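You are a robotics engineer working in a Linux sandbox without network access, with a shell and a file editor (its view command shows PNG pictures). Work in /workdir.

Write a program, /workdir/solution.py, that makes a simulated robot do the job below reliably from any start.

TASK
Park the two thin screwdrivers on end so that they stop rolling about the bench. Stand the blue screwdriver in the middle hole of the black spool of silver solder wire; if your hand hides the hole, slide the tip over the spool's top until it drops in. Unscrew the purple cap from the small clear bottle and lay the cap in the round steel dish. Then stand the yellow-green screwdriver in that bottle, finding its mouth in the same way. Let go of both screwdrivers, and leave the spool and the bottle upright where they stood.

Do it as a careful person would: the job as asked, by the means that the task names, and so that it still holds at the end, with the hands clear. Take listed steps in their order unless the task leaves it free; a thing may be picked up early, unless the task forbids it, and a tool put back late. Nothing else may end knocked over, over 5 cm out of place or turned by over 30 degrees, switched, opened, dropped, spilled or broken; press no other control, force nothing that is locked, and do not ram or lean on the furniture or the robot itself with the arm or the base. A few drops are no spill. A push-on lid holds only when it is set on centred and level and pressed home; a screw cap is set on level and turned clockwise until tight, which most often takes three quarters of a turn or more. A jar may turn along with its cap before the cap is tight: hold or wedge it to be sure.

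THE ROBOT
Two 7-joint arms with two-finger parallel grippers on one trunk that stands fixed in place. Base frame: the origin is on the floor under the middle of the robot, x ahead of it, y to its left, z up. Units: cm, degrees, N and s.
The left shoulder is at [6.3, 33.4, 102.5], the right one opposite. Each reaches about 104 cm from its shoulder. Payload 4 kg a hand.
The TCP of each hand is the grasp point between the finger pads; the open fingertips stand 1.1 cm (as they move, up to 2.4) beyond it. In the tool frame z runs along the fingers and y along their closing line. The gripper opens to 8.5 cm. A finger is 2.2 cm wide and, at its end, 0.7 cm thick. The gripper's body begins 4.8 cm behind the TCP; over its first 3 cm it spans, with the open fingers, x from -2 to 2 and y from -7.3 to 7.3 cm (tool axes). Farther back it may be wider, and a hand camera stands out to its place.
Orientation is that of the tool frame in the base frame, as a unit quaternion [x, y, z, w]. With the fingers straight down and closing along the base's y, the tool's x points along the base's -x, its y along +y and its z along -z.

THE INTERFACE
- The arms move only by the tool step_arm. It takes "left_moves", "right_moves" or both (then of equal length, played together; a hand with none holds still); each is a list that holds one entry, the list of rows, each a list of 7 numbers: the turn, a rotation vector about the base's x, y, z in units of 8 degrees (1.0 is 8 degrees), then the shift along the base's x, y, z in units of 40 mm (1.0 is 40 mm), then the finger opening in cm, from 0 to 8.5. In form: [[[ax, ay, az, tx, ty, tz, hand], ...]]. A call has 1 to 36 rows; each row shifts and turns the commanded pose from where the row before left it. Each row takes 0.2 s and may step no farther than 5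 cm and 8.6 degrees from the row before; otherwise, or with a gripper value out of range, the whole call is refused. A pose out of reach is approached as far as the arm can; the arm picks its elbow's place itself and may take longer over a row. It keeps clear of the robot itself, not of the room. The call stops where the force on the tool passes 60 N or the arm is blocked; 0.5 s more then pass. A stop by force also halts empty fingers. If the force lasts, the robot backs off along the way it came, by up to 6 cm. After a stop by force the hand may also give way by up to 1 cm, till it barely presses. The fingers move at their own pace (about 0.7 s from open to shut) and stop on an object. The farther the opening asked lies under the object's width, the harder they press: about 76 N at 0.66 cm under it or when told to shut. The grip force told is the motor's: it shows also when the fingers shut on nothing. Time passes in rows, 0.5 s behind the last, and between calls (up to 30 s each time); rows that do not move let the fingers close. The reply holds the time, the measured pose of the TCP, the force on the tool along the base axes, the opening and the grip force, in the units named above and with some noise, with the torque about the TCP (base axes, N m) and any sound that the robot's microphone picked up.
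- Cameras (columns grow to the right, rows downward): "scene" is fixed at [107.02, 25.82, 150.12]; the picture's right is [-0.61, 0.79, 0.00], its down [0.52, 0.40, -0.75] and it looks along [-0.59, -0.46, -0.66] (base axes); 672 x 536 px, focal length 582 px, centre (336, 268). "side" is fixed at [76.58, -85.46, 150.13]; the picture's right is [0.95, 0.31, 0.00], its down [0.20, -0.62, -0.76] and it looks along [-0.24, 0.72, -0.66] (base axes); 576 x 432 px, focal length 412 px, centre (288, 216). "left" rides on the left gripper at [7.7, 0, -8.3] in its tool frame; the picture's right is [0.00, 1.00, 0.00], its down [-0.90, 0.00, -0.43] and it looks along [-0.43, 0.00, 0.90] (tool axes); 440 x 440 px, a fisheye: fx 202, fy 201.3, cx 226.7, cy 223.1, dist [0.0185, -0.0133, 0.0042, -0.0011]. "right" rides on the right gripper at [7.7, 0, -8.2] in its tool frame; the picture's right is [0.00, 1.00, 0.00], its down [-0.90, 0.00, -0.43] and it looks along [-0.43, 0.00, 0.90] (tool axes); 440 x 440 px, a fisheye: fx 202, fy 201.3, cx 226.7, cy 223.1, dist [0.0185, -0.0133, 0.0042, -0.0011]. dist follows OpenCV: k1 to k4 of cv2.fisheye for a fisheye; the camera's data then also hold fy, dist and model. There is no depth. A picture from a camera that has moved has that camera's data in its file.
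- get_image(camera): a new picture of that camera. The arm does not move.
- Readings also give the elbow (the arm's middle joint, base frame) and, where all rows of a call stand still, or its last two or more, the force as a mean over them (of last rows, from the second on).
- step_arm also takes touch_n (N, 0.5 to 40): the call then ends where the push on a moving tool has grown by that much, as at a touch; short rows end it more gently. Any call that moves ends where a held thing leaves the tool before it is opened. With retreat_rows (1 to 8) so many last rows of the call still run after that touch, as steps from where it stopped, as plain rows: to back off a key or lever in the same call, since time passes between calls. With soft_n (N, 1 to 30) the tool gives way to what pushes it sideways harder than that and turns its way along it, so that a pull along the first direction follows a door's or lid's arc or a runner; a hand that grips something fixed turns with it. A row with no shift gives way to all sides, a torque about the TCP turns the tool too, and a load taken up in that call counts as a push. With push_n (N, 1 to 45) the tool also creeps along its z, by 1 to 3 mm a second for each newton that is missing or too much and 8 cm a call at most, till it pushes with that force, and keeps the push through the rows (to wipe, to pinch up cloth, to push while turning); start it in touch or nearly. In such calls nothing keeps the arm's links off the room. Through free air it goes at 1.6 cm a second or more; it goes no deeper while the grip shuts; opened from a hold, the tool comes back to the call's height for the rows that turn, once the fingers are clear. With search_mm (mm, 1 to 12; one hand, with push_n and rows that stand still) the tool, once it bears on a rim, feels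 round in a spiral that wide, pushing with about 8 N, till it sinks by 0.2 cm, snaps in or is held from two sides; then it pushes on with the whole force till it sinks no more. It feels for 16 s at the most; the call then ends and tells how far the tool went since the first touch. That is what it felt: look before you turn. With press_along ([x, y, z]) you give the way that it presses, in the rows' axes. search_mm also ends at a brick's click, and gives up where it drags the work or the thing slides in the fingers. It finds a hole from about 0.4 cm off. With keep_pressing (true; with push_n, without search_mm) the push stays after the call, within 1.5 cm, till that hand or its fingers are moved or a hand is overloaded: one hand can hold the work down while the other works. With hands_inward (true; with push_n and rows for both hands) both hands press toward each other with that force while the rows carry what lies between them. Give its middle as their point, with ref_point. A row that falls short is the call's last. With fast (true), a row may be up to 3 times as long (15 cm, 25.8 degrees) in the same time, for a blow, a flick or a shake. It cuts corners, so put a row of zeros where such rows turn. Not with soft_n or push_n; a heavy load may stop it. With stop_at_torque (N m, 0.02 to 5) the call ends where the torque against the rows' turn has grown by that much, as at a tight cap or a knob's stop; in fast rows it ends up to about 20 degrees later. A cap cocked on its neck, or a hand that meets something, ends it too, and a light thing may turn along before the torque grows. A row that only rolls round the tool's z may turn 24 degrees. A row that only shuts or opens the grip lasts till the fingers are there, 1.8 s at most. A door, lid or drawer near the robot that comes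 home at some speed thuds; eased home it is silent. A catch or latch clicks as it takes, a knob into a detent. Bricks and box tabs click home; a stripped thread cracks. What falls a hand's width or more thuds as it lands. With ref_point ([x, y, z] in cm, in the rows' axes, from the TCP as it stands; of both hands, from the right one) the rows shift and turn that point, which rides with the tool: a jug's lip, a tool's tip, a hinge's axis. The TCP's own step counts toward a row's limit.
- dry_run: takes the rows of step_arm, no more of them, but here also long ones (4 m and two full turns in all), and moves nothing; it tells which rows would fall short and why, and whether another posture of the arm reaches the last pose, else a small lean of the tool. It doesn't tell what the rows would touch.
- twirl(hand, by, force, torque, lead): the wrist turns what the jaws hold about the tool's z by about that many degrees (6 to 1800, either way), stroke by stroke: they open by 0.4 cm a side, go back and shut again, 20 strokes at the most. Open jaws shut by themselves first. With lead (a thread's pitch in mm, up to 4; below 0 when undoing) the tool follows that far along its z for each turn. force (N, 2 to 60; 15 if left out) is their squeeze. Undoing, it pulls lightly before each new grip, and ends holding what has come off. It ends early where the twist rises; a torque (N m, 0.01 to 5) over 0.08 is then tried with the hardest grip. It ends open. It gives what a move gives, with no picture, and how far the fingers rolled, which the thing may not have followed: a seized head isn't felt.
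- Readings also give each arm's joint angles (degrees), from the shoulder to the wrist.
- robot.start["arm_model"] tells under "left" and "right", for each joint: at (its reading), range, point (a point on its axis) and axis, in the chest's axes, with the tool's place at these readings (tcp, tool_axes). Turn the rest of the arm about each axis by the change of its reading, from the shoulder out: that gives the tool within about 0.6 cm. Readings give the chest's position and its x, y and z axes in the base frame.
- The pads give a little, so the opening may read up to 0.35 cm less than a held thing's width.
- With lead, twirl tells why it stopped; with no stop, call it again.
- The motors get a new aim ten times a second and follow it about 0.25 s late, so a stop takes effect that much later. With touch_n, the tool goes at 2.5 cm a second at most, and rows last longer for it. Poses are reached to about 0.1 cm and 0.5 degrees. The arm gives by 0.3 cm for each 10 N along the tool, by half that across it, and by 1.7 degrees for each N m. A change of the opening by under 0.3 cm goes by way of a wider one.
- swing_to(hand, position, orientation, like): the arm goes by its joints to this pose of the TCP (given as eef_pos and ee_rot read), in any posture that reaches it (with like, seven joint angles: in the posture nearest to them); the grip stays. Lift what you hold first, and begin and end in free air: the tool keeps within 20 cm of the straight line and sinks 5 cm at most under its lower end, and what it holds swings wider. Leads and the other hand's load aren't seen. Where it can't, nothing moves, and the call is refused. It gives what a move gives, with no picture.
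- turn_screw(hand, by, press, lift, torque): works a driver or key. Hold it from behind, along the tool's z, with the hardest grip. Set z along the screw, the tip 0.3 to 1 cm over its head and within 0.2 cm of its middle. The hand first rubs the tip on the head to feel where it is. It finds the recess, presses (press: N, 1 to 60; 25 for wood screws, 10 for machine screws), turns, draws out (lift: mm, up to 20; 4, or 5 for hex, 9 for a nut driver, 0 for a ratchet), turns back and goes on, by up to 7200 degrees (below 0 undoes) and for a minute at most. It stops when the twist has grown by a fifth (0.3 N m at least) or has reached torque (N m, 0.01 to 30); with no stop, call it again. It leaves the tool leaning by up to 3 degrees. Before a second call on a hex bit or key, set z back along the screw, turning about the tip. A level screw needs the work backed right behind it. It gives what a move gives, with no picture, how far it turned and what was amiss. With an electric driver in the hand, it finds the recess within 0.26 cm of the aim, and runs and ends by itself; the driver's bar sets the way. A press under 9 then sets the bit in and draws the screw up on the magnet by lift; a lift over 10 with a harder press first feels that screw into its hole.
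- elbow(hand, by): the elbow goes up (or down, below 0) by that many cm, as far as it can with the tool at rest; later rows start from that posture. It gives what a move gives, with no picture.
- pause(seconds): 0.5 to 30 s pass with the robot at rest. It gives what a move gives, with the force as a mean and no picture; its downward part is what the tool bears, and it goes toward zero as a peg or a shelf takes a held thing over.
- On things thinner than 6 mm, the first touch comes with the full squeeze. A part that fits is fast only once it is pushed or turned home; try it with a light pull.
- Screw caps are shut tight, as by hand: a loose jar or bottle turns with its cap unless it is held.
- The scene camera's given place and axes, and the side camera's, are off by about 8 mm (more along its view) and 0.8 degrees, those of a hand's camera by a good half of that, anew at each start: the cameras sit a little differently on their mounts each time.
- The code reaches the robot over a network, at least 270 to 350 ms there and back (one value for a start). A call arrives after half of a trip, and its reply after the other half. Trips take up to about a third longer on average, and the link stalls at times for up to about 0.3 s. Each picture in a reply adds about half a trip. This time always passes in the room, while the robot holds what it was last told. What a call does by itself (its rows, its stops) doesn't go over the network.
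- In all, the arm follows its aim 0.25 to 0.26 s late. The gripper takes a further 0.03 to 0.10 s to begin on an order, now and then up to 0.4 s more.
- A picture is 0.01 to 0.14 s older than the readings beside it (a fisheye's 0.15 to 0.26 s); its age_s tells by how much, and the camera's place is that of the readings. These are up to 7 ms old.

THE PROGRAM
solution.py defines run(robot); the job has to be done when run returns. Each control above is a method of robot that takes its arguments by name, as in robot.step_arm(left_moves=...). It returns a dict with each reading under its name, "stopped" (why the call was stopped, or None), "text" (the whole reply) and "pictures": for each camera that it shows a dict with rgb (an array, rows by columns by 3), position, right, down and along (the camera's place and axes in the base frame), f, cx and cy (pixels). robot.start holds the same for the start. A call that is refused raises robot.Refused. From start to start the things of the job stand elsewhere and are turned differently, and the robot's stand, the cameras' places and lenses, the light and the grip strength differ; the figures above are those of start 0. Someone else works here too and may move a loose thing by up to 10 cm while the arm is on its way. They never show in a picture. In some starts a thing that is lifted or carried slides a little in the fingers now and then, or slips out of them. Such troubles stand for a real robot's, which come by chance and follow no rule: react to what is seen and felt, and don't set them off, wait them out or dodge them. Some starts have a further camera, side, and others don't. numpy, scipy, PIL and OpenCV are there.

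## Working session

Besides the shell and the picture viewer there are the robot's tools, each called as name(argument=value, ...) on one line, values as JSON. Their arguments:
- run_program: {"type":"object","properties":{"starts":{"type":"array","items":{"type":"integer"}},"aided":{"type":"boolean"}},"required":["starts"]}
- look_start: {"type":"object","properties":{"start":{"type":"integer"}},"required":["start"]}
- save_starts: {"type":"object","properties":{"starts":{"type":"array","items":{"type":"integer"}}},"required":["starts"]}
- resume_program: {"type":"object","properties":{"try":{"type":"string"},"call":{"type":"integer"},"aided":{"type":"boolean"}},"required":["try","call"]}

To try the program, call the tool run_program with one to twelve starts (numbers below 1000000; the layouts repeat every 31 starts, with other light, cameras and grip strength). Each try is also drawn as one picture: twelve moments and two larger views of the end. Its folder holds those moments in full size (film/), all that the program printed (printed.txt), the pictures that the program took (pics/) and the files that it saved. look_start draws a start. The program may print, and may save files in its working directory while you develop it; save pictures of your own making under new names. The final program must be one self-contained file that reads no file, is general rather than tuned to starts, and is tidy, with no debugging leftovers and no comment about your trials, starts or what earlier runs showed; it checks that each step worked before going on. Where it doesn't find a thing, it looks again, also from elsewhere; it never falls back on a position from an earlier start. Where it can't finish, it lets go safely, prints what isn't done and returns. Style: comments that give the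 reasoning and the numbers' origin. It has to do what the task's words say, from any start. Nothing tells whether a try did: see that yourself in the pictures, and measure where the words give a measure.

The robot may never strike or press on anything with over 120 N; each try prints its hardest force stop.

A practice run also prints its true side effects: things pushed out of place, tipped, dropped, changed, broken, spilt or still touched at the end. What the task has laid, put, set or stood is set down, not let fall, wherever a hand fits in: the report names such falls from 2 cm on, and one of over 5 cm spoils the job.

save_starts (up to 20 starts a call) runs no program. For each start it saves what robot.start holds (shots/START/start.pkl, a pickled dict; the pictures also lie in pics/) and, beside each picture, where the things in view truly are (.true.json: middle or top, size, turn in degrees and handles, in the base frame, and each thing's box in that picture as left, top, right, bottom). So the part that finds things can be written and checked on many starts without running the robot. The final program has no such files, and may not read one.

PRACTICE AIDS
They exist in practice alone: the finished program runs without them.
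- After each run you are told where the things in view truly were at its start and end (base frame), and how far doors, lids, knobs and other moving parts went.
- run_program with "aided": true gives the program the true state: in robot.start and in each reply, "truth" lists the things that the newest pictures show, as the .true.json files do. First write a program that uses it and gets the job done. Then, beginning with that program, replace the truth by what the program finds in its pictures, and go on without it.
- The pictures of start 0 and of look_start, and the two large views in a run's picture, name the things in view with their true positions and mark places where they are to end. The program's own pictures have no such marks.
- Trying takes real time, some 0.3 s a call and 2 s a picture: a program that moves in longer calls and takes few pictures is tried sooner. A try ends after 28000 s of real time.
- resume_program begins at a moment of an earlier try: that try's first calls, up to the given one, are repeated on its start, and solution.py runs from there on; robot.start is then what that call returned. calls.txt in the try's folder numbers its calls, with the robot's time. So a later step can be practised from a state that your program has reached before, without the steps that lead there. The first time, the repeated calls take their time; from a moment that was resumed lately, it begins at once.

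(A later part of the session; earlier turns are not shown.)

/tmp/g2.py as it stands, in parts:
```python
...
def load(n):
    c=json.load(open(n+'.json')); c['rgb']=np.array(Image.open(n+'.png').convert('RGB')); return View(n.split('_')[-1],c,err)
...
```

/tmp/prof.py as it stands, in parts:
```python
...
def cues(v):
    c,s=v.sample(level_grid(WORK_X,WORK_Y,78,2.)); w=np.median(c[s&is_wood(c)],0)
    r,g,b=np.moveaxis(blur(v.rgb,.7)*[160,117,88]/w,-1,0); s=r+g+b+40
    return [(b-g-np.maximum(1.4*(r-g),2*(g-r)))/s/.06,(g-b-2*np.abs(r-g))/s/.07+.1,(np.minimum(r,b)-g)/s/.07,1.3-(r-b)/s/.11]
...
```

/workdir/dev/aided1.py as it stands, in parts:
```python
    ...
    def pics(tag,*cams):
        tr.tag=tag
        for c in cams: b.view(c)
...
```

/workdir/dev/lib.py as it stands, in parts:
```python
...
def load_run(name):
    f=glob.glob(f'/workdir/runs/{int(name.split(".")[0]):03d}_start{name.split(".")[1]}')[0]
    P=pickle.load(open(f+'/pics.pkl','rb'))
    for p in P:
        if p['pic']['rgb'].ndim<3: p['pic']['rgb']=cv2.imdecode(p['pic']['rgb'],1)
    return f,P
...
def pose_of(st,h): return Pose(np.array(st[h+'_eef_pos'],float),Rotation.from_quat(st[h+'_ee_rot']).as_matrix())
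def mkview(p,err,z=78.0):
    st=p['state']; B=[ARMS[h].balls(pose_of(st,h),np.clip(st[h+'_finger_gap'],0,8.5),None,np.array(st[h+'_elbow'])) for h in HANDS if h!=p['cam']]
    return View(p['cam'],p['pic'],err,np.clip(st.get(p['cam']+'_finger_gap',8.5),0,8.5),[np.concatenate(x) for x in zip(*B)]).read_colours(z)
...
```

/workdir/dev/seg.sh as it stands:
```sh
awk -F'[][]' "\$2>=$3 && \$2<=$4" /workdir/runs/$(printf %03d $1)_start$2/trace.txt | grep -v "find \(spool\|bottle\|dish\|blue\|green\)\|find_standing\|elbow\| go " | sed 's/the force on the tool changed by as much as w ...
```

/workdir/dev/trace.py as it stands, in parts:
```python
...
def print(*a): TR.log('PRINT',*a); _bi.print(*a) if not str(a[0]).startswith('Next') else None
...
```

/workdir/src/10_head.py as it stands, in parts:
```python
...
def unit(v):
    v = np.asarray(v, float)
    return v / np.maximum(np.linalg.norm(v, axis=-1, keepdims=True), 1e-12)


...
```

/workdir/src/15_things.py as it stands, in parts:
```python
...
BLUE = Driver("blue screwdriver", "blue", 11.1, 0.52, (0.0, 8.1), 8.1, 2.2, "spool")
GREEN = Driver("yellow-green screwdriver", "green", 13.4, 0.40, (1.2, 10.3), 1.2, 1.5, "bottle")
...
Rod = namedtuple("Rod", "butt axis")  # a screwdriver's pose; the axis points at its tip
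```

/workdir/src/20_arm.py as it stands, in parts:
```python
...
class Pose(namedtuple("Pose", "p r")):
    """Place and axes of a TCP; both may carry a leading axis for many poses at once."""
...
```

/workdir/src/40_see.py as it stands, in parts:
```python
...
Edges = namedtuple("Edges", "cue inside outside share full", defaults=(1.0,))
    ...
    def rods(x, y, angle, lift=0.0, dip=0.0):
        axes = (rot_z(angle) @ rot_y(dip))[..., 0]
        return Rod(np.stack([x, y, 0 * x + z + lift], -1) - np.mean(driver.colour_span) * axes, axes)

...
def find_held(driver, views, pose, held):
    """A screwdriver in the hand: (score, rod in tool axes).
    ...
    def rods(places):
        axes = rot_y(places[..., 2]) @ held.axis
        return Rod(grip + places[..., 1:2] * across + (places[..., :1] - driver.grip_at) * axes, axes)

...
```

```bash
cd /workdir && grep -n "PRINT\|>>\|TRUTH\|find green\|plan_d\|plan_r" runs/021_start96/trace.txt | sed -n '/tip 0/,$p' | head -120 | cut -c1-190
```

```text
304:[267] PRINT tip 0 -90 False
306:[270] PRINT Setback: the right hand did not get to its pose.
307:[270] >> survey 
327:[280] >> close_look 
335:[286]    find green near (0.74 ([76.71 11.28 78.36] [-0.7  -0.72  0.  ]) False)
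336:[286] PRINT Next: stand the yellow-green screwdriver in the bottle.
337:[286] >> pick 
348:[295]    find green near (0.75 ([76.65 11.17 78.36] [-0.7  -0.71  0.  ]) False)
356:[301]    find green near (0.77 ([76.68 11.15 78.36] [-0.7  -0.71  0.  ]) False)
368:[312] PRINT prop 0.0 True
372:[315] >> survey 
391:[324] >> close_look 
399:[330]    find green all (0.65 ([ 82.5 -54.3  80.1] [-0.54  0.83  0.12]) False)
400:[330] PRINT Next: stand the yellow-green screwdriver in the bottle.
401:[330]    plan_direct None 0.0s
403:[334]    plan_relay None 0.1s
404:[334] >> drag_free 
405:[334]    plan_drag ((2.20 right P[ 75.38 -43.42  83.96]z[ 0.13 -0.19 -0.97] ([-11.77  -0.     6.74] [ 0.94 -0.   -0.34])) [-5.44  8.31  1.18]) 0.1s
417:[344]    find green near (0.64 ([ 82.51 -54.41  80.13] [-0.55  0.83  0.1 ]) False)
425:[350]    find green near (0.65 ([ 77.89 -42.61  84.55] [ 0.51 -0.84 -0.19]) False)
426:[350] PRINT Setback: the yellow-green screwdriver has moved.
427:[350] >> survey 
447:[360] >> close_look 
455:[366]    find green near (0.65 ([ 82.53 -54.32  80.09] [-0.54  0.83  0.12]) False)
456:[366] PRINT Next: stand the yellow-green screwdriver in the bottle.
457:[366]    plan_direct None 0.0s
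459:[370]    plan_relay None 0.1s
460:[370] >> drag_free 
461:[370]    plan_drag None 0.1s
462:[370] PRINT Setback: no hand can get at the yellow-green screwdriver.
463:[370] >> survey 
478:[376] >> close_look 
486:[382]    find green near (0.65 ([ 82.55 -54.34  80.11] [-0.54  0.83  0.11]) False)
487:[382] PRINT Next: stand the yellow-green screwdriver in the bottle.
488:[382]    plan_direct None 0.0s
490:[386]    plan_relay None 0.1s
491:[386] >> drag_free 
492:[386]    plan_drag None 0.1s
493:[386] PRINT Setback: no hand can get at the yellow-green screwdriver.
494:[386] >> survey 
509:[392] >> close_look 
519:[400]    find green near (0.66 ([ 82.55 -54.34  80.1 ] [-0.54  0.83  0.12]) False)
520:[400] PRINT Next: stand the yellow-green screwdriver in the bottle.
521:[400]    plan_direct None 0.0s
523:[404]    plan_relay None 0.1s
524:[404] >> drag_free 
525:[404]    plan_drag None 0.1s
526:[404] PRINT Setback: no hand can get at the yellow-green screwdriver.
527:[404] >> survey 
544:[412] >> close_look 
552:[418]    find green near (0.66 ([ 82.53 -54.33  80.1 ] [-0.54  0.83  0.12]) False)
553:[418] PRINT Next: stand the yellow-green screwdriver in the bottle.
554:[418]    plan_direct None 0.0s
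556:[422]    plan_relay None 0.1s
557:[422] >> drag_free 
558:[422]    plan_drag None 0.1s
559:[422] PRINT Setback: no hand can get at the yellow-green screwdriver.
560:[422] >> survey 
575:[428] >> close_look 
583:[434]    find green near (0.66 ([ 82.59 -54.34  80.04] [-0.55  0.83  0.13]) False)
584:[434] PRINT Next: stand the yellow-green screwdriver in the bottle.
585:[434]    plan_direct None 0.0s
587:[438]    plan_relay None 0.1s
588:[438] >> drag_free 
589:[438]    plan_drag ((1.86 right P[ 75.95 -44.33  84.  ]z[ 0.21 -0.32 -0.93] ([9.61 0.   8.21] [-0.87 -0.   -0.5 ])) [-9.89 -0.62  1.35]) 0.1s
599:[446]    find green near (0.62 ([ 82.4  -54.4   79.95] [-0.53  0.84  0.13]) False)
608:[453]    find green near (0.62 ([ 82.53 -54.54  79.59] [-0.56  0.81  0.16]) False)
614:[459]     TRUTH steel parts dish [79.0, -48.7, 80.1] -> [71.7, -48.1, 80.1] -16.0 0
615:[459]     TRUTH lid [79.3, -48.4, 79.3] -> [72.0, -47.8, 79.3] -159.0 0
617:[460]     TRUTH steel parts dish [71.7, -48.1, 80.1] -> [71.2, -48.1, 80.1] -13.0 0
618:[460]     TRUTH green screwdriver [69.0, -49.3, 82.4] -> [68.6, -48.4, 80.7] -124.0 48
619:[460]     TRUTH lid [72.0, -47.8, 79.3] -> [71.5, -47.7, 79.3] -156.0 0
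622:[461] >> survey 
641:[470] >> close_look 
649:[476]    find green near (0.69 ([ 73.02 -53.23  78.9 ] [-0.65  0.72  0.26]) False)
650:[476] PRINT Next: stand the yellow-green screwdriver in the bottle.
651:[476]    plan_direct None 0.0s
653:[480]    plan_direct (10.91 right P[ 69.81 -29.71  80.6 ]z[-0.04  0.17 -0.98] ([ 1.66 -0.    1.97] [-0.98 -0.    0.17])) 0.1s
654:[480]    plan_relay ((-2.53 right P[ 67.64 -47.43  83.33]z[-0.01  0.14 -0.99] ([8.29 0.   3.73] [-0.98  0.   -0.17])) P[ 68.24 -22.36  80.6 ]z[ 0.04 -0.17 -0.98]) 0.2s
655:[480] >> pick 
665:[488]    find green near (0.67 ([ 72.81 -53.41  78.77] [-0.61  0.74  0.29]) False)
673:[494]    find green near (0.66 ([ 72.81 -53.44  78.73] [-0.62  0.74  0.27]) False)
677:[498]     TRUTH green screwdriver [68.6, -48.4, 80.7] -> [69.0, -48.2, 80.8] -109.0 48
678:[498]     TRUTH lid [71.5, -47.7, 79.3] -> [71.7, -47.5, 79.3] -155.0 0
680:[499]     TRUTH green screwdriver [69.0, -48.2, 80.8] -> [69.2, -47.9, 80.8] -94.0 42
681:[499]     TRUTH lid [71.7, -47.5, 79.3] -> [72.6, -45.6, 79.3] -160.0 0
684:[500] >> lay_down 
690:[506]     TRUTH green screwdriver [68.6, -24.4, 79.7] -> [68.6, -24.4, 79.0] -164.0 47
693:[509]     TRUTH green screwdriver [68.6, -24.4, 79.1] -> [68.6, -24.3, 78.4] -169.0 45
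697:[511] >> survey 
716:[520] >> close_look 
724:[526]    find green near (0.78 ([ 70.11 -31.07  78.36] [-0.2   0.98  0.  ]) False)
725:[526] PRINT Next: stand the yellow-green screwdriver in the bottle.
726:[526]    plan_direct (10.91 right P[ 69.84 -29.81  80.6 ]z[-0.04  0.17 -0.98] ([1.66 0.   1.97] [-0.98 -0.    0.17])) 0.1s
727:[526] >> pick 
737:[534]    find green near (0.82 ([ 70.1  -30.93  78.36] [-0.22  0.98  0.  ]) False)
745:[540]    find green near (0.81 ([ 70.01 -30.9   78.36] [-0.22  0.98  0.  ]) False)
752:[547] >> insert 
753:[547] >> upend 
758:[551] >> take_stance 
766:[556] >> measure 
771:[561] >> lower 
774:[564]     TRUTH green screwdriver [81.5, -20.0, 86.3] -> [81.4, -20.0, 85.3] 175.0 92
776:[564] >> measure 
780:[568] >> let_go 
782:[570]     TRUTH green screwdriver [81.4, -20.0, 85.4] -> [81.2, -19.8, 85.1] 175.0 93
789:[577]    find green near (0.52 ([ 80.78 -19.35  91.82] [ 0.06 -0.06 -1.  ]) True)
790:[577] >> survey 
810:[587] >> close_look 
818:[593]    find green near (0.53 ([ 80.98 -19.28  91.83] [ 0.04 -0.06 -1.  ]) True)
822:[595] PRINT Done: both screwdrivers stand and the cap lies in the dish.
```

```bash
cd /workdir && sed -n 73,180p runs/021_start99/trace.txt | grep -v elbow | sed 's/the force on the tool changed by as much as was asked/TOUCH/; s/ q \[[^]]*\]//; s/step_ //' | cut -c1-170; sed -n 285,300p runs/021_start99/trace.txt | cut -c1-170
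```

```text
[73] >> insert 
[73] >> take_stance 
[74]   r 9  t 130.1 [71.97, -7.82, 93.62] F [-0.4, 1.1, -0.6] g 1.0  
[75]   r 7  t 132.4 [66.53, 1.05, 93.52] F [-0.5, -0.4, -0.4] g 1.0  
[77]   r 8  t 136.7 [60.73, 10.38, 92.23] F [0.0, 0.3, -1.1] g 1.0  
[79]    go True 0.1s
[80]   l 5  t 140.9 [61.31, 26.42, 101.84] F [0.1, -0.9, 0.4] g 8.51  
[82]   l 5  t 144.7 [64.27, 22.1, 96.33] F [-0.4, 0.7, 0.2] g 8.51  
[83]    watch True 0.2s
[83]    take_stance (4.83 -20.00 60.00 12.00)
[83] >> measure 
[87]   pics 22 (ri le sc) measure
[87]    find_held (0.39 ([2.63 0.   1.81] [-1.   -0.    0.09])) 0.1s
[87]    find spool near (0.83 [61.57  7.67 78.  ] False)
[87] >> take_stance 
[88]   r 4  t 150.7 [59.49, 10.08, 91.88] F [0.2, 0.0, -0.6] g 1.0  
[90]    go True 0.0s
[91]   l 1  t 153.4 [64.27, 22.04, 96.25] F [0.5, 0.0, -0.1] g 8.51  
[91]    watch True 0.2s
[91]    take_stance (5.48 0.00 90.00 12.00)
[91] >> measure 
[95]   pics 25 (ri le sc) measure
[95]    find_held (0.41 ([3.86 0.   1.76] [-1.   -0.    0.05])) 0.1s
[95]    find spool near (0.83 [61.55  7.69 78.  ] False)
[96]   r 3  t 157.9 [59.6, 9.71, 90.56] F [0.5, -0.2, 0.1] g 1.0  
[96] >> lower 
[97]     TRUTH blue screwdriver [61.4, 9.1, 87.4] -> [61.4, 8.2, 83.5] -91.0 88
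[97]   r 19 2.0 t 162.7 [59.57, 8.89, 86.6] F [-0.3, -0.7, 0.1] g 1.0  stopped in row 19 (right hand): TOUCH
[99]   r 6  t 166.2 [59.66, 9.65, 90.58] F [0.4, -0.8, 0.6] g 1.0  
[99] >> measure 
[103]   pics 28 (ri le sc) measure
[103]    find_held (0.39 ([4.18 0.   1.86] [-1.   -0.    0.03])) 0.1s
[103]    find spool near (0.82 [61.56  7.65 78.  ] False)
[104]   r 1  t 170.3 [59.64, 9.56, 90.27] F [0.1, -0.3, -0.1] g 1.0  
[104] >> lower 
[105]     TRUTH blue screwdriver [61.5, 8.9, 87.2] -> [61.5, 8.2, 83.5] -91.0 90
[105]   r 19 2.0 t 174.7 [59.59, 8.81, 86.56] F [0.1, 0.3, 0.6] g 1.0  stopped in row 18 (right hand): TOUCH
[107]   r 6  t 178.1 [59.49, 9.54, 90.22] F [0.2, 1.0, 0.3] g 1.0  
[107] >> measure 
[111]   pics 31 (ri le sc) measure
[111]    find_held (0.40 ([4.16 0.   1.95] [-1.   -0.    0.01])) 0.1s
[111]    find spool near (0.82 [61.56  7.65 78.  ] False)
[111] >> take_stance 
[112]   r 1  t 182.2 [60.58, 9.24, 90.38] F [0.0, 0.4, 0.1] g 1.0  
[114]    go True 0.0s
[115]   l 1  t 185.0 [64.31, 22.15, 96.25] F [-0.8, -0.5, -0.5] g 8.51  
[116]    watch True 0.2s
[116]    take_stance (5.40 0.00 60.00 12.00)
[116] >> measure 
[120]   pics 34 (ri le sc) measure
[120]    find_held (0.39 ([4.24 0.   1.81] [-1.   -0.    0.02])) 0.1s
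[120]    find spool near (0.81 [61.56  7.64 78.  ] False)
[121]   r 1  t 190.5 [60.65, 9.23, 90.41] F [-0.2, -0.8, 0.2] g 1.0  
[121] >> lower 
[122]     TRUTH blue screwdriver [62.2, 8.6, 87.2] -> [61.9, 8.1, 83.5] -91.0 84
[122]   r 19 2.0 t 194.9 [60.31, 8.73, 86.75] F [-0.6, -0.4, 0.4] g 1.0  stopped in row 18 (right hand): TOUCH
[124]   r 6  t 198.4 [60.69, 9.39, 90.36] F [0.1, 0.0, 0.2] g 1.0  
[124] >> measure 
[128]   pics 37 (ri le sc) measure
[128]    find_held (0.41 ([4.24 0.   1.77] [-1.   -0.    0.04])) 0.1s
[128]    find spool near (0.81 [61.57  7.65 78.  ] False)
[129]   r 1  t 202.6 [60.69, 9.38, 90.4] F [-0.3, 0.2, -0.6] g 1.0  
[129] >> lower 
[130]     TRUTH blue screwdriver [62.2, 8.8, 87.1] -> [61.8, 8.1, 83.5] -91.0 83
[130]   r 19 2.0 t 207.0 [60.34, 8.71, 86.76] F [1.0, -0.1, 0.5] g 1.0  stopped in row 18 (right hand): TOUCH
[132]   r 6  t 210.4 [60.68, 9.49, 90.43] F [0.4, 0.7, -0.1] g 1.0  
[132] >> measure 
[136]   pics 40 (ri le sc) measure
[136]    find_held (0.41 ([4.08 0.   1.71] [-1.   -0.    0.05])) 0.1s
[136]    find spool near (0.81 [61.56  7.64 78.  ] False)
[137]   r 1  t 214.7 [60.68, 9.47, 90.65] F [0.7, 0.2, -0.8] g 1.0  
[137] >> lower 
[138]     TRUTH blue screwdriver [62.2, 8.9, 87.4] -> [61.8, 8.2, 83.5] -90.0 83
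[138]   r 19 2.0 t 219.3 [60.38, 8.78, 86.75] F [0.6, -0.5, 0.7] g 1.0  stopped in row 19 (right hand): TOUCH
[140]   r 6  t 222.7 [60.81, 9.49, 90.51] F [-0.9, -0.1, -0.1] g 1.0  
[140] >> measure 
[144]   pics 43 (ri le sc) measure
[144]    find_held (0.42 ([3.98 0.   1.74] [-1.   -0.    0.05])) 0.1s
[144]    find spool near (0.81 [61.57  7.65 78.  ] False)
[145]   r 1  t 226.9 [60.84, 9.5, 90.62] F [0.0, 0.2, -0.2] g 1.0  
[145] >> lower 
[146]     TRUTH blue screwdriver [62.3, 8.9, 87.3] -> [61.9, 8.2, 83.5] -90.0 83
[146]   r 19 2.0 t 231.7 [60.47, 8.82, 86.77] F [1.2, 0.6, 0.7] g 1.0  stopped in row 19 (right hand): TOUCH
[148]   r 6  t 235.1 [60.96, 9.52, 90.54] F [-0.2, 0.0, 0.0] g 1.0  
[148] >> lay_down 
[149]   r 8  t 237.7 [66.05, 1.68, 93.58] F [0.3, 0.5, -0.1] g 1.0  
[150]   r 8  t 240.3 [72.08, -7.9, 93.46] F [1.2, -0.4, -0.1] g 1.0  
[152]   r 9  t 244.7 [74.79, -12.23, 83.58] F [-0.2, 0.2, 0.6] g 1.0  
[153]    go True 0.1s
[154]     TRUTH blue screwdriver [73.4, -9.5, 81.6] -> [73.5, -9.4, 79.3] -152.0 3
[154]   r 8 2.5 t 247.4 [74.8, -12.13, 81.27] F [0.6, 0.0, 0.4] g 1.0  
[155]     TRUTH blue screwdriver [73.5, -9.4, 79.3] -> [73.5, -9.3, 78.5] -152.0 3
[155]   r 23 2.5 t 251.1 [74.78, -12.09, 80.49] F [0.4, -0.4, 0.9] g 1.0  stopped in row 14 (right hand): TOUCH
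[157]   r 1  t 253.4 [74.78, -12.1, 80.61] F [-0.2, -0.8, -0.9] g 1.0  
[158]     TRUTH blue screwdriver [73.4, -9.3, 78.7] -> [73.6, -9.2, 78.5] -152.0 45
[158]   r 1  t 254.7 [74.79, -12.1, 80.66] F [0.09, 0.0, -0.29] g 1.54  
[159]   r 1  t 256.0 [74.79, -12.09, 80.66] F [-0.36, 0.0, -0.03] g 3.22  
[160]   r 6  t 258.1 [74.81, -12.06, 85.73] F [-0.1, 0.9, 0.0] g 3.22  
[160] PRINT Setback: the blue screwdriver does not go into the spool.
[160] >> survey 
[228] >> measure 
[232]   pics 64 (ri le sc) measure
[232]    find_held (0.45 ([-2.25 -0.    1.96] [1.   0.   0.01])) 0.1s
[232]    find spool near (0.74 [61.48  7.73 78.  ] False)
[233]   step_ r 1  t 373.3 [61.35, 8.05, 92.54] F [-0.2, -0.2, 0.0] g 0.97 q [5, 61, -10, 80, -84, 67, -41]  
[233] >> lower 
[234]   step_ r 19 2.0 t 377.9 [61.41, 7.13, 88.12] F [-0.2, 0.2, -1.1] g 0.97 q [4, 66, -11, 79, -84, 67, -37]  
[235]     TRUTH blue screwdriver [61.4, 8.3, 84.3] -> [61.4, 8.2, 83.5] -43.0 82
[235]   step_ r 28 2.0 t 382.1 [61.39, 6.98, 87.3] F [0.2, -0.2, 1.8] g 0.97 q [4, 67, -11, 79, -84, 67, -36]  stopped in row 17 (right hand): the force on the tool chang
[236] >> measure 
[240]   pics 67 (ri le sc) measure
[240]    find_held (0.42 ([-2.24 -0.    1.94] [1. 0. 0.])) 0.1s
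[240]    find spool near (0.39 [61.54  7.73 78.  ] False)
[240] >> let_go 
[241]     TRUTH blue screwdriver [61.4, 8.2, 83.5] -> [61.4, 8.7, 83.4] -43.0 79
[241]   step_ r 4  t 388.2 [61.44, 7.84, 87.28] F [0.8, -0.5, -1.4] g 0.97 q [6, 64, -9, 79, -82, 64, -40]  
```

```bash
cd /workdir && cat dev/crop.py dev/held.py; python3 dev/crop.py /tmp/c.png 4 21.99:26:blue: 21.99:26:blue:blue 21.99:26:blue:light 21.99:26:blue:grey 21.99:27:blue: 21.99:27:blue:blue 21.99:65:blue: 21.99:65:blue:blue
```

```text
# crop.py out cols run:idx:thing:cue ...   (crop round a thing, with a cue map beside it)
exec(open('/workdir/dev/lib.py').read()); import sys
N={'b':'blue screwdriver','g':'green screwdriver','s':'solder spool','o':'small clear bottle','d':'steel parts dish','l':'lid'}; ims=[]; C={}
for a in sys.argv[3:]:
    r,i,t,cue=a.split(':')
    if r not in C: C[r]=load_run(r)
    f,P=C[r]; p=P[int(i)]; v=mkview(p,pickle.load(open(f+'/err.pkl','rb'))); c=np.array(p['truth'][N[t]]['centre'] if t in N else eval(t),float); u=v.project(c); k=int(20/v.pixel_size(c))
    cu=np.stack([v.cues[cue]*255]*3,-1); cu[v.free<norm(c-v.origin)]+=[70,0,0]
    ims.append(np.hstack([cv2.resize(cv2.getRectSubPix(x.astype(np.float32),(k,k),tuple(u)),(300,300),interpolation=cv2.INTER_CUBIC) for x in (v.rgb,cu)]))
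n=int(sys.argv[2])
while len(ims)%n: ims.append(ims[0]*0)
cv2.imwrite(sys.argv[1],np.clip(np.vstack([np.hstack(ims[i:i+n]) for i in range(0,len(ims),n)])[...,::-1],0,255).astype(np.uint8))
exec(open('/workdir/dev/lib.py').read()); import re,sys
num=lambda s:np.array([float(x) for x in re.findall(r'-?\d+\.?\d*(?:e-?\d+)?',s)])
CASES=[]
for f in sorted(glob.glob('/workdir/runs/01[26]_*')):
    _,P=load_run(f[14:17]+'.'+f.split('start')[1]); err=pickle.load(open(f+'/err.pkl','rb')); D=BLUE
    for l in open(f+'/trace.txt'):
        if 'Next: stand' in l: D=BLUE if 'blue' in l else GREEN
        if 'plan_direct (' in l: v=num(l[l.rindex('(['):l.rindex('))')]); held=Rod(v[:3],unit(v[3:6]))
        m=re.search(r'pics (\d+) \((.*)\) measure',l)
        if m:
            i=int(m.group(1)); ps=P[i:i+len(m.group(2).split())]; h=ps[0]['cam']
            CASES.append((f[14:]+':'+str(i),D,[mkview(p,err) for p in ps],pose_of(ps[0]['state'],h),held,np.array(ps[-1]['truth'][('blue' if D is BLUE else 'green')+' screwdriver']['centre'])))
for HID,PULL,ST,m,n in((.5,.003,.25,1,3),(.5,.003,.12,1,3),(.5,.003,.25,0,3),(1,.003,.25,0,3),(.5,.003,.12,0,3),(1,.002,.12,0,3),(1,.002,.12,0,2)):
    E=[];S=[]
    for name,D,views,pose,held,c in CASES:
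        s,r=find_held(D,views[m:n],pose,held); e=(r.butt+r.axis*D.length/2)-(c-pose.p)@pose.r; e=np.array([e@held.axis,e@np.cross(held.axis,[0,1,0]),e[1]]); E.append(e); S.append(s)
        if abs(e[0])>.6 or abs(e[1])>.3: print('  ',name,D.colour,'%.2f'%s,e)
    E=np.array(E); print(HID,PULL,ST,m,n,len(E),'med',np.median(E,0),'p90',np.percentile(abs(E),90,0),'score',np.percentile(S,[0,10,50]))Traceback (most recent call last):
  File "/workdir/dev/crop.py", line 7, in <module>
    f,P=C[r]; p=P[int(i)]; v=mkview(p,pickle.load(open(f+'/err.pkl','rb'))); c=np.array(p['truth'][N[t]]['centre'] if t in N else eval(t),float); u=v.project(c); k=int(20/v.pixel_size(c))
                                                                                                                                  ~~~~^^^
  File "<string>", line 1, in <module>
NameError: name 'blue' is not defined. Did you mean: 'blur'?
```

View /tmp/c.png

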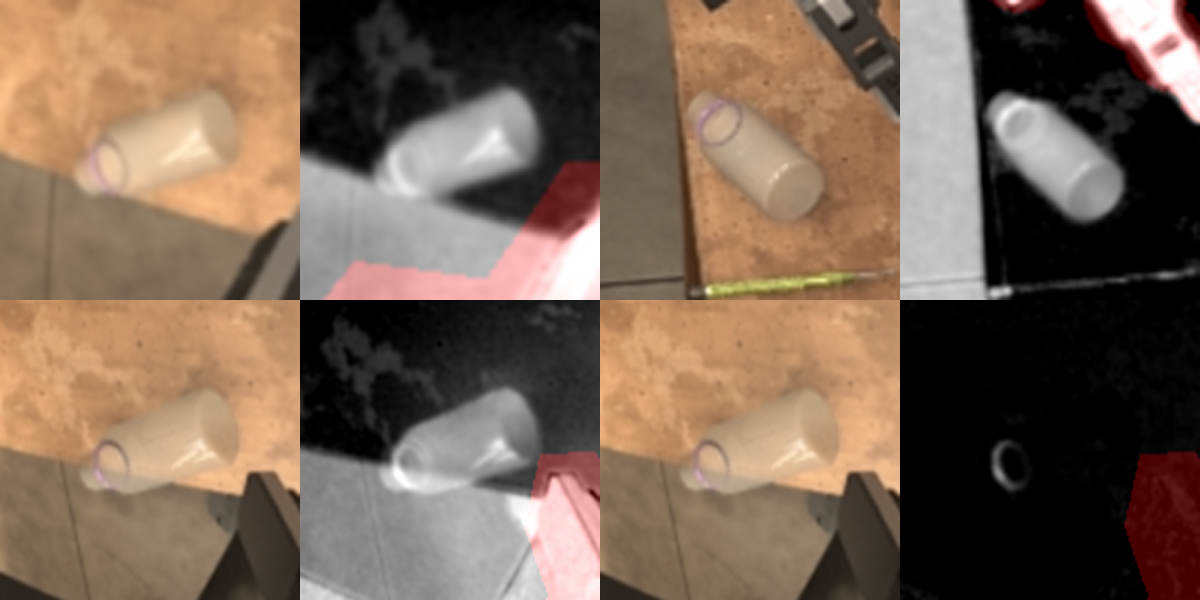

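```bash
cd /workdir && python3 dev/crop.py /tmp/c.png 2 21.99:26:b:blue 21.99:26:b:light 21.99:27:b:blue 21.99:25:b:blue 21.99:65:b:blue 21.99:66:b:blue
```

```text
(no output)
```

View /tmp/c.png

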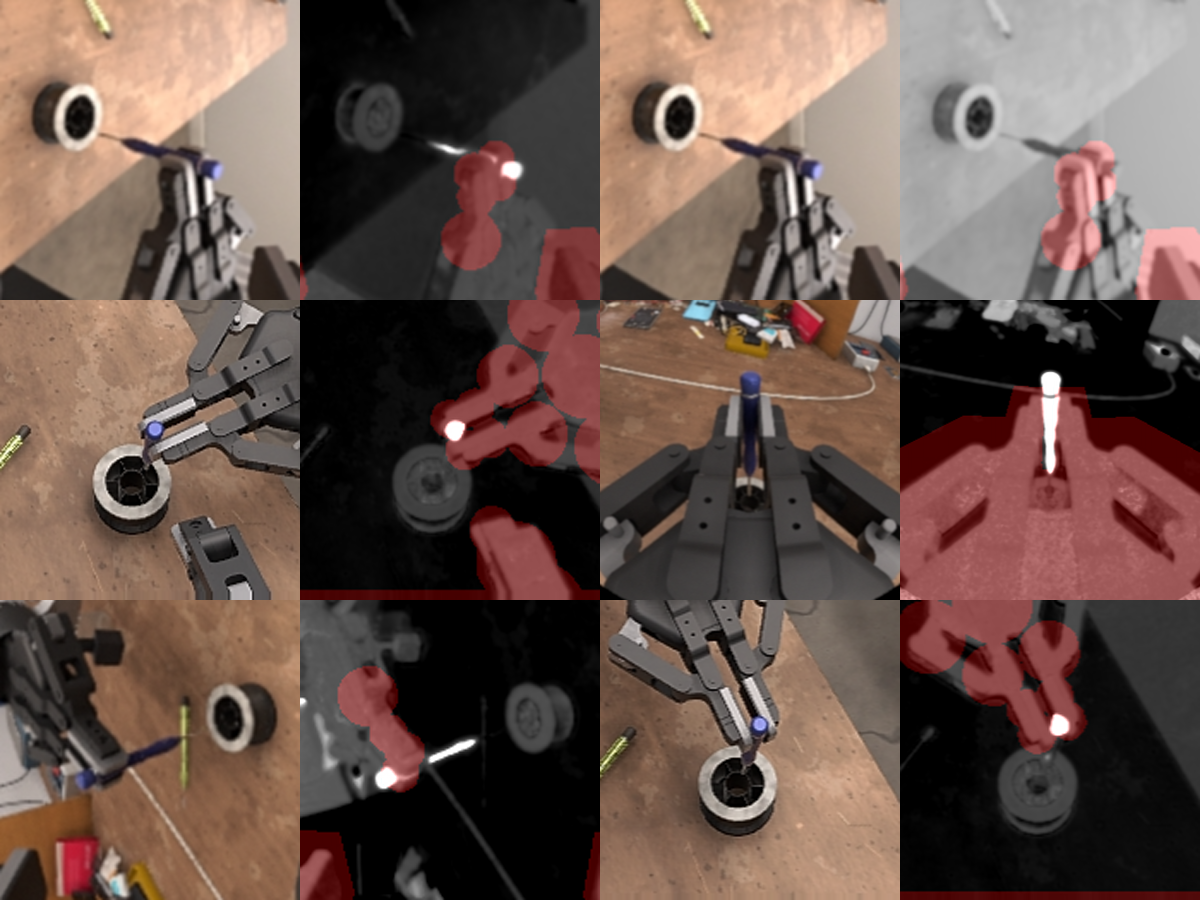

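```bash
cd /workdir && cat > dev/held2.py <<'E'
exec(open('/workdir/dev/lib.py').read()); import re,sys
num=lambda s:np.array([float(x) for x in re.findall(r'-?\d+\.?\d*(?:e-?\d+)?',s)])
CASES=[]
for f in sorted(glob.glob('/workdir/runs/01[689]_*')+glob.glob('/workdir/runs/02*')):
    if not os.path.exists(f+'/pics.pkl'): continue
    _,P=load_run(f[14:17]+'.'+f.split('start')[1]); err=pickle.load(open(f+'/err.pkl','rb')); D=BLUE; n=0
    for l in open(f+'/trace.txt'):
        if 'Next: stand' in l: D=BLUE if 'blue' in l else GREEN; n=0
        if 'plan_direct (' in l: v=num(l[l.rindex('(['):l.rindex('))')]); held=Rod(v[:3],unit(v[3:6]))
        m=re.search(r'pics (\d+) \((.*)\) measure',l)
        if m and n<3:
            n+=1; i=int(m.group(1)); ps=P[i:i+len(m.group(2).split())]; h=ps[0]['cam']
            if not ps[-1]['truth']: continue
            c=np.array(ps[-1]['truth'][('blue' if D is BLUE else 'green')+' screwdriver']['centre'])
            V=[mkview(p,err) for p in ps if p['cam']!='side']
            for v in V:
                v.rgb=None; v.cues={k:(x*255).astype(np.uint8) for k,x in v.cues.items() if k in(D.colour,'grey','light')}; v.free=np.minimum(v.free,999).astype(np.float16)
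            CASES.append((f[15:]+':'+str(i),D.colour,V,tuple(pose_of(ps[0]['state'],h)),tuple(held),c))
pickle.dump(CASES,open('/tmp/held.pkl','wb')); print(len(CASES))
E
cat > dev/held3.py <<'E'
exec(open('/workdir/dev/lib.py').read()); import copy
CASES=pickle.load(open('/tmp/held.pkl','rb'))
def thaw(v):
    v=copy.copy(v); v.cues={k:x.astype(np.float32)/255 for k,x in v.cues.items()}; v.free=v.free.astype(np.float32); return v
def test(tag,m=1,shift=0.0,show=True):
    R={'blue':[],'green':[]}
    for name,col,views,pose,held,c in CASES:
        D=BLUE if col=='blue' else GREEN; pose=Pose(*pose); held=Rod(*held)
        s,r=find_held(D,[thaw(v) for v in views[m:]],pose,Rod(held.butt+shift*held.axis,held.axis)); e=(r.butt+r.axis*D.length/2)-(c-pose.p)@pose.r; e=np.array([e@held.axis,e@np.cross(held.axis,[0,1,0]),e[1]]); R[col].append([*e,s])
        if show and(abs(e[0])>.6 or abs(e[1])>.35): print('  ',name,col,'%.2f'%s,e)
    for col,E in R.items():
        E=np.array(E); print(tag,col,len(E),'med',np.median(E[:,:2],0),'p90',np.percentile(abs(E[:,:2]),90,0),'max',abs(E[:,:2]).max(0),'score',np.percentile(E[:,3],[0,10,50]),flush=True)
E
python3 dev/held2.py; cat > /tmp/t.py <<'E'
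exec(open('/workdir/dev/held3.py').read())
test('base'); test('own',0)
_ro=rod_outline
def rod_outline(driver,rods,view,colour_left=1.0):
    E=_ro(driver,rods,view,colour_left)
    along=lambda d: rods.butt[:, None, None] + np.asarray(d, float)[:, None] * rods.axis[:, None, None]
    ins=np.array([.2,.5,.9])
    return E+[Edges('light',along(driver.dark_end+ins),along(driver.dark_end-ins),.13,.2)]
test('dark'); test('dark own',0)
E
time python3 /tmp/t.py
```

```text
193
   18_start64:46 blue 0.58 [-0.66 -0.07 -0.03]
   18_start65:38 blue 0.55 [-0.61 -0.19 -0.02]
   19_start76:31 blue 0.53 [-0.7   0.06 -0.02]
   19_start76:34 blue 0.51 [-0.76 -0.09  0.03]
   20_start93:113 green 0.19 [-0.74  0.04  0.03]
   21_start98:83 green 0.17 [-0.9   0.14  0.03]
base blue 103 med [-0.26  0.  ] p90 [0.44 0.19] max [0.76 0.3 ] score [0.35 0.45 0.59]
base green 90 med [-0.03  0.04] p90 [0.38 0.14] max [0.9  0.29] score [0.16 0.25 0.58]
   16_start46:104 green 0.35 [-0.67  0.06 -0.03]
   16_start49:46 blue 0.45 [ 0.85  3.19 -0.04]
   18_start65:96 green 0.30 [-0.62 -0.01 -0.01]
   18_start73:112 green 0.46 [-0.48 -0.53  0.01]
own blue 103 med [-0.22  0.03] p90 [0.4  0.21] max [0.85 3.19] score [0.42 0.52 0.61]
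own green 90 med [-0.05  0.02] p90 [0.42 0.17] max [0.67 0.53] score [0.11 0.3  0.57]
   16_start39:34 blue 0.53 [ 1.07  0.36 -0.02]
   18_start64:46 blue 0.52 [-0.66 -0.07 -0.03]
   19_start76:34 blue 0.47 [-0.7   0.29  0.03]
   19_start76:37 blue 0.48 [-0.72 -0.06  0.02]
   20_start93:113 green 0.19 [-0.74  0.04  0.03]
   21_start98:83 green 0.18 [-0.7   0.11  0.03]
dark blue 103 med [-0.2 -0. ] p90 [0.4  0.17] max [1.07 0.36] score [0.33 0.43 0.55]
dark green 90 med [-0.07  0.04] p90 [0.38 0.15] max [0.74 0.34] score [0.16 0.25 0.58]
   16_start49:46 blue 0.41 [ 0.85  3.19 -0.04]
   18_start73:112 green 0.53 [-0.47 -0.53  0.01]
   21_start100:25 blue 0.45 [ 0.85 -0.19  0.03]
dark own blue 103 med [-0.15  0.  ] p90 [0.4  0.17] max [0.85 3.19] score [0.4  0.47 0.57]
dark own green 90 med [-0.05  0.03] p90 [0.47 0.19] max [0.59 0.53] score [0.22 0.35 0.55]
real	1m27.872s
user	1m23.948s
sys	0m3.628s
```

```bash
cd /workdir && cat > /tmp/t.py <<'E'
exec(open('/workdir/dev/held3.py').read()); import sys
_ro=rod_outline
def dark(driver,rods,view,colour_left=1.0):
    E=_ro(driver,rods,view,colour_left)
    along=lambda d: rods.butt[:, None, None] + np.asarray(d, float)[:, None] * rods.axis[:, None, None]
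    ins=np.array([.2,.5,.9])
    return E+[Edges('light',along(driver.dark_end+ins),along(driver.dark_end-ins),.13,.2)]
if sys.argv[1]=='d': rod_outline=dark
for sh in(-1.5,1.5): test(sys.argv[1]+str(sh),1,sh)
E
export OMP_NUM_THREADS=1 OPENBLAS_NUM_THREADS=1; python3 /tmp/t.py b > /tmp/a.txt & python3 /tmp/t.py d > /tmp/b.txt; wait; cat /tmp/a.txt /tmp/b.txt
```

```text
   16_start41:26 blue 0.52 [-0.73  0.16 -0.04]
   16_start45:38 blue 0.38 [-0.75 -0.13 -0.  ]
   16_start46:104 green 0.18 [-0.81  0.01 -0.03]
   18_start64:42 blue 0.59 [-1.19 -0.33  0.03]
   18_start64:46 blue 0.57 [-1.16 -0.37 -0.03]
   18_start65:38 blue 0.55 [-0.63 -0.2  -0.02]
   18_start71:26 blue 0.50 [-0.68 -0.01 -0.04]
   18_start72:38 blue 0.52 [-0.84  0.17 -0.  ]
   18_start73:112 green 0.20 [-0.71  0.03  0.01]
   19_start76:31 blue 0.54 [-0.82  0.08 -0.02]
   19_start76:34 blue 0.51 [-0.74 -0.11  0.03]
   19_start76:37 blue 0.52 [-0.74 -0.05  0.02]
   20_start78:28 blue 0.42 [-0.78 -0.14  0.  ]
   20_start93:113 green 0.19 [-0.79  0.07  0.03]
   21_start98:83 green 0.46 [-2.2   5.02  0.03]
   21_start99:22 blue 0.40 [-1.48 -0.03 -0.01]
   21_start99:25 blue 0.43 [-1.72 -0.    0.02]
   21_start99:28 blue 0.39 [-1.75  0.04 -0.  ]
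b-1.5 blue 103 med [-0.3  -0.01] p90 [0.74 0.18] max [1.75 0.37] score [0.38 0.44 0.59]
b-1.5 green 90 med [-0.07  0.04] p90 [0.51 0.16] max [2.2  5.02] score [0.16 0.25 0.58]
   16_start49:38 blue 0.24 [0.92 3.2  0.  ]
   16_start49:42 blue 0.31 [-0.64  3.42  0.  ]
   16_start49:46 blue 0.31 [ 0.86  2.92 -0.04]
   18_start67:128 green 0.15 [ 1.   -0.08 -0.05]
   19_start74:22 blue 0.43 [0.19 1.19 0.12]
   19_start74:25 blue 0.54 [0.04 2.09 0.08]
   19_start74:28 blue 0.54 [-0.03  1.44  0.03]
   19_start76:31 blue 0.53 [-0.7   0.07 -0.02]
   19_start76:34 blue 0.51 [-0.75 -0.1   0.03]
   20_start93:113 green 0.20 [-0.73  0.07  0.03]
   21_start96:170 green 0.12 [ 1.27 -0.04 -0.04]
   21_start98:83 green 0.15 [0.65 0.09 0.03]
b1.5 blue 103 med [-0.2  -0.01] p90 [0.46 0.22] max [0.92 3.42] score [0.24 0.43 0.56]
b1.5 green 90 med [0.06 0.04] p90 [0.45 0.14] max [1.27 0.27] score [0.12 0.25 0.59]
   16_start39:34 blue 0.53 [ 1.07  0.32 -0.02]
   16_start42:100 green 0.24 [-0.7   0.01 -0.  ]
   16_start45:42 blue 0.32 [-0.73 -1.12 -0.03]
   16_start46:104 green 0.18 [-0.68  0.   -0.03]
   18_start64:42 blue 0.59 [-1.23 -0.67  0.03]
   18_start64:46 blue 0.51 [-1.1  -0.34 -0.03]
   18_start73:112 green 0.13 [-2.81 -0.03  0.01]
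   19_start76:31 blue 0.52 [-0.7   0.11 -0.02]
   19_start76:34 blue 0.48 [-0.77  0.24  0.03]
   19_start76:37 blue 0.47 [-0.76 -0.04  0.02]
   20_start93:113 green 0.18 [-0.77 -0.33  0.03]
   21_start96:170 green 0.15 [-0.65 -0.05 -0.04]
   21_start98:83 green 0.57 [-2.29  5.14  0.03]
   21_start99:28 blue 0.36 [-0.98 -0.05 -0.  ]
d-1.5 blue 103 med [-0.24 -0.  ] p90 [0.49 0.19] max [1.23 1.12] score [0.32 0.43 0.55]
d-1.5 green 90 med [-0.09  0.04] p90 [0.52 0.18] max [2.81 5.14] score [0.13 0.27 0.58]
   16_start39:34 blue 0.51 [ 0.92  0.48 -0.02]
   16_start44:30 blue 0.53 [ 1.15 -0.12 -0.05]
   16_start49:38 blue 0.21 [0.92 3.2  0.  ]
   16_start49:42 blue 0.19 [2.   2.94 0.  ]
   16_start49:46 blue 0.28 [ 0.86  2.92 -0.04]
   18_start62:30 blue 0.50 [ 0.7  -0.04 -0.  ]
   18_start67:128 green 0.15 [ 1.   -0.08 -0.05]
   18_start73:112 green 0.17 [2.49 0.01 0.01]
   19_start74:22 blue 0.45 [-0.73  1.66  0.12]
   19_start74:25 blue 0.47 [0.09 2.13 0.08]
   19_start74:28 blue 0.48 [0.04 2.2  0.03]
   19_start76:34 blue 0.47 [-0.65  0.27  0.03]
   20_start93:113 green 0.20 [-0.73  0.07  0.03]
   21_start96:170 green 0.12 [ 1.27 -0.04 -0.04]
   21_start98:83 green 0.28 [-1.85 -1.11  0.03]
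d1.5 blue 103 med [-0.11  0.01] p90 [0.43 0.21] max [2.  3.2] score [0.19 0.4  0.54]
d1.5 green 90 med [0.01 0.04] p90 [0.45 0.15] max [2.49 1.11] score [0.12 0.26 0.59]
```

```bash
cd /workdir && cat > /tmp/t.py <<'E'
exec(open('/workdir/dev/held3.py').read())
for name,col,views,pose,held,c in CASES:
    D=BLUE if col=='blue' else GREEN; pose=Pose(*pose); held=Rod(*held)
    e=(c-pose.p)@pose.r-(held.butt+held.axis*D.length/2); e=np.array([e@held.axis,e@np.cross(held.axis,[0,1,0])])
    if abs(e).max()>.4: print(name,col,e,'slide %.2f'%(np.hypot(D.length/2-D.grip_at+e[0],e[1])-(D.length/2-D.grip_at)))
E
python3 /tmp/t.py
```

```text
16_start39:26 blue [-0.21  2.08] slide 0.42
16_start39:30 blue [-0.19  2.06] slide 0.42
16_start39:34 blue [-0.22  2.05] slide 0.39
16_start40:96 green [0.01 0.79] slide 0.07
16_start40:100 green [0.09 0.86] slide 0.16
16_start40:104 green [0.04 0.78] slide 0.10
16_start41:108 green [0.41 0.05] slide 0.41
16_start43:152 green [0.43 0.02] slide 0.43
16_start43:156 green [0.44 0.  ] slide 0.44
16_start44:80 green [-0.49 -0.32] slide -0.48
16_start44:84 green [-0.48 -0.36] slide -0.47
16_start44:88 green [-0.41 -0.36] slide -0.39
16_start46:26 blue [ 0.03 -1.09] slide 0.21
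16_start46:30 blue [ 0.1  -1.05] slide 0.26
16_start46:34 blue [ 0.09 -1.11] slide 0.27
16_start46:100 green [0.45 0.06] slide 0.45
16_start46:104 green [ 0.45 -0.03] slide 0.45
16_start47:144 green [ 0.58 -0.03] slide 0.58
16_start47:148 green [0.56 0.  ] slide 0.56
16_start49:38 blue [-0.97 -3.08] slide 0.55
16_start49:42 blue [-0.91 -2.99] slide 0.51
16_start49:46 blue [-0.89 -3.01] slide 0.54
16_start50:116 green [0.46 0.05] slide 0.46
16_start50:120 green [0.45 0.13] slide 0.45
18_start62:92 green [0.41 0.02] slide 0.41
18_start62:96 green [ 0.53 -0.  ] slide 0.53
18_start65:96 green [0.44 0.13] slide 0.44
18_start67:124 green [0.43 0.03] slide 0.43
18_start67:128 green [0.45 0.06] slide 0.45
18_start69:108 green [0.46 0.1 ] slide 0.46
18_start69:112 green [0.42 0.12] slide 0.42
18_start69:116 green [0.45 0.09] slide 0.45
18_start72:108 green [-0.06  0.67] slide -0.02
18_start72:112 green [0.01 0.69] slide 0.05
18_start72:116 green [-0.04  0.71] slide 0.01
19_start74:22 blue [-0.26 -2.07] slide 0.37
19_start74:25 blue [-0.21 -2.07] slide 0.41
19_start74:28 blue [-0.19 -2.09] slide 0.44
19_start74:89 green [-0.11  0.41] slide -0.09
19_start74:92 green [-0.1   0.43] slide -0.08
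19_start75:101 green [-0.34 -0.51] slide -0.32
19_start75:104 green [-0.41 -0.49] slide -0.39
19_start75:107 green [-0.4  -0.51] slide -0.37
20_start93:107 green [ 0.52 -0.01] slide 0.52
20_start93:110 green [ 0.53 -0.02] slide 0.53
20_start93:113 green [ 0.61 -0.01] slide 0.61
21_start95:64 blue [0.2  1.16] slide 0.38
21_start95:67 blue [0.17 1.13] slide 0.35
21_start95:70 blue [0.14 1.17] slide 0.33
21_start98:25 blue [0.45 0.02] slide 0.45
21_start98:80 green [ 0.4 -0. ] slide 0.40
21_start98:83 green [ 0.46 -0.02] slide 0.46
```

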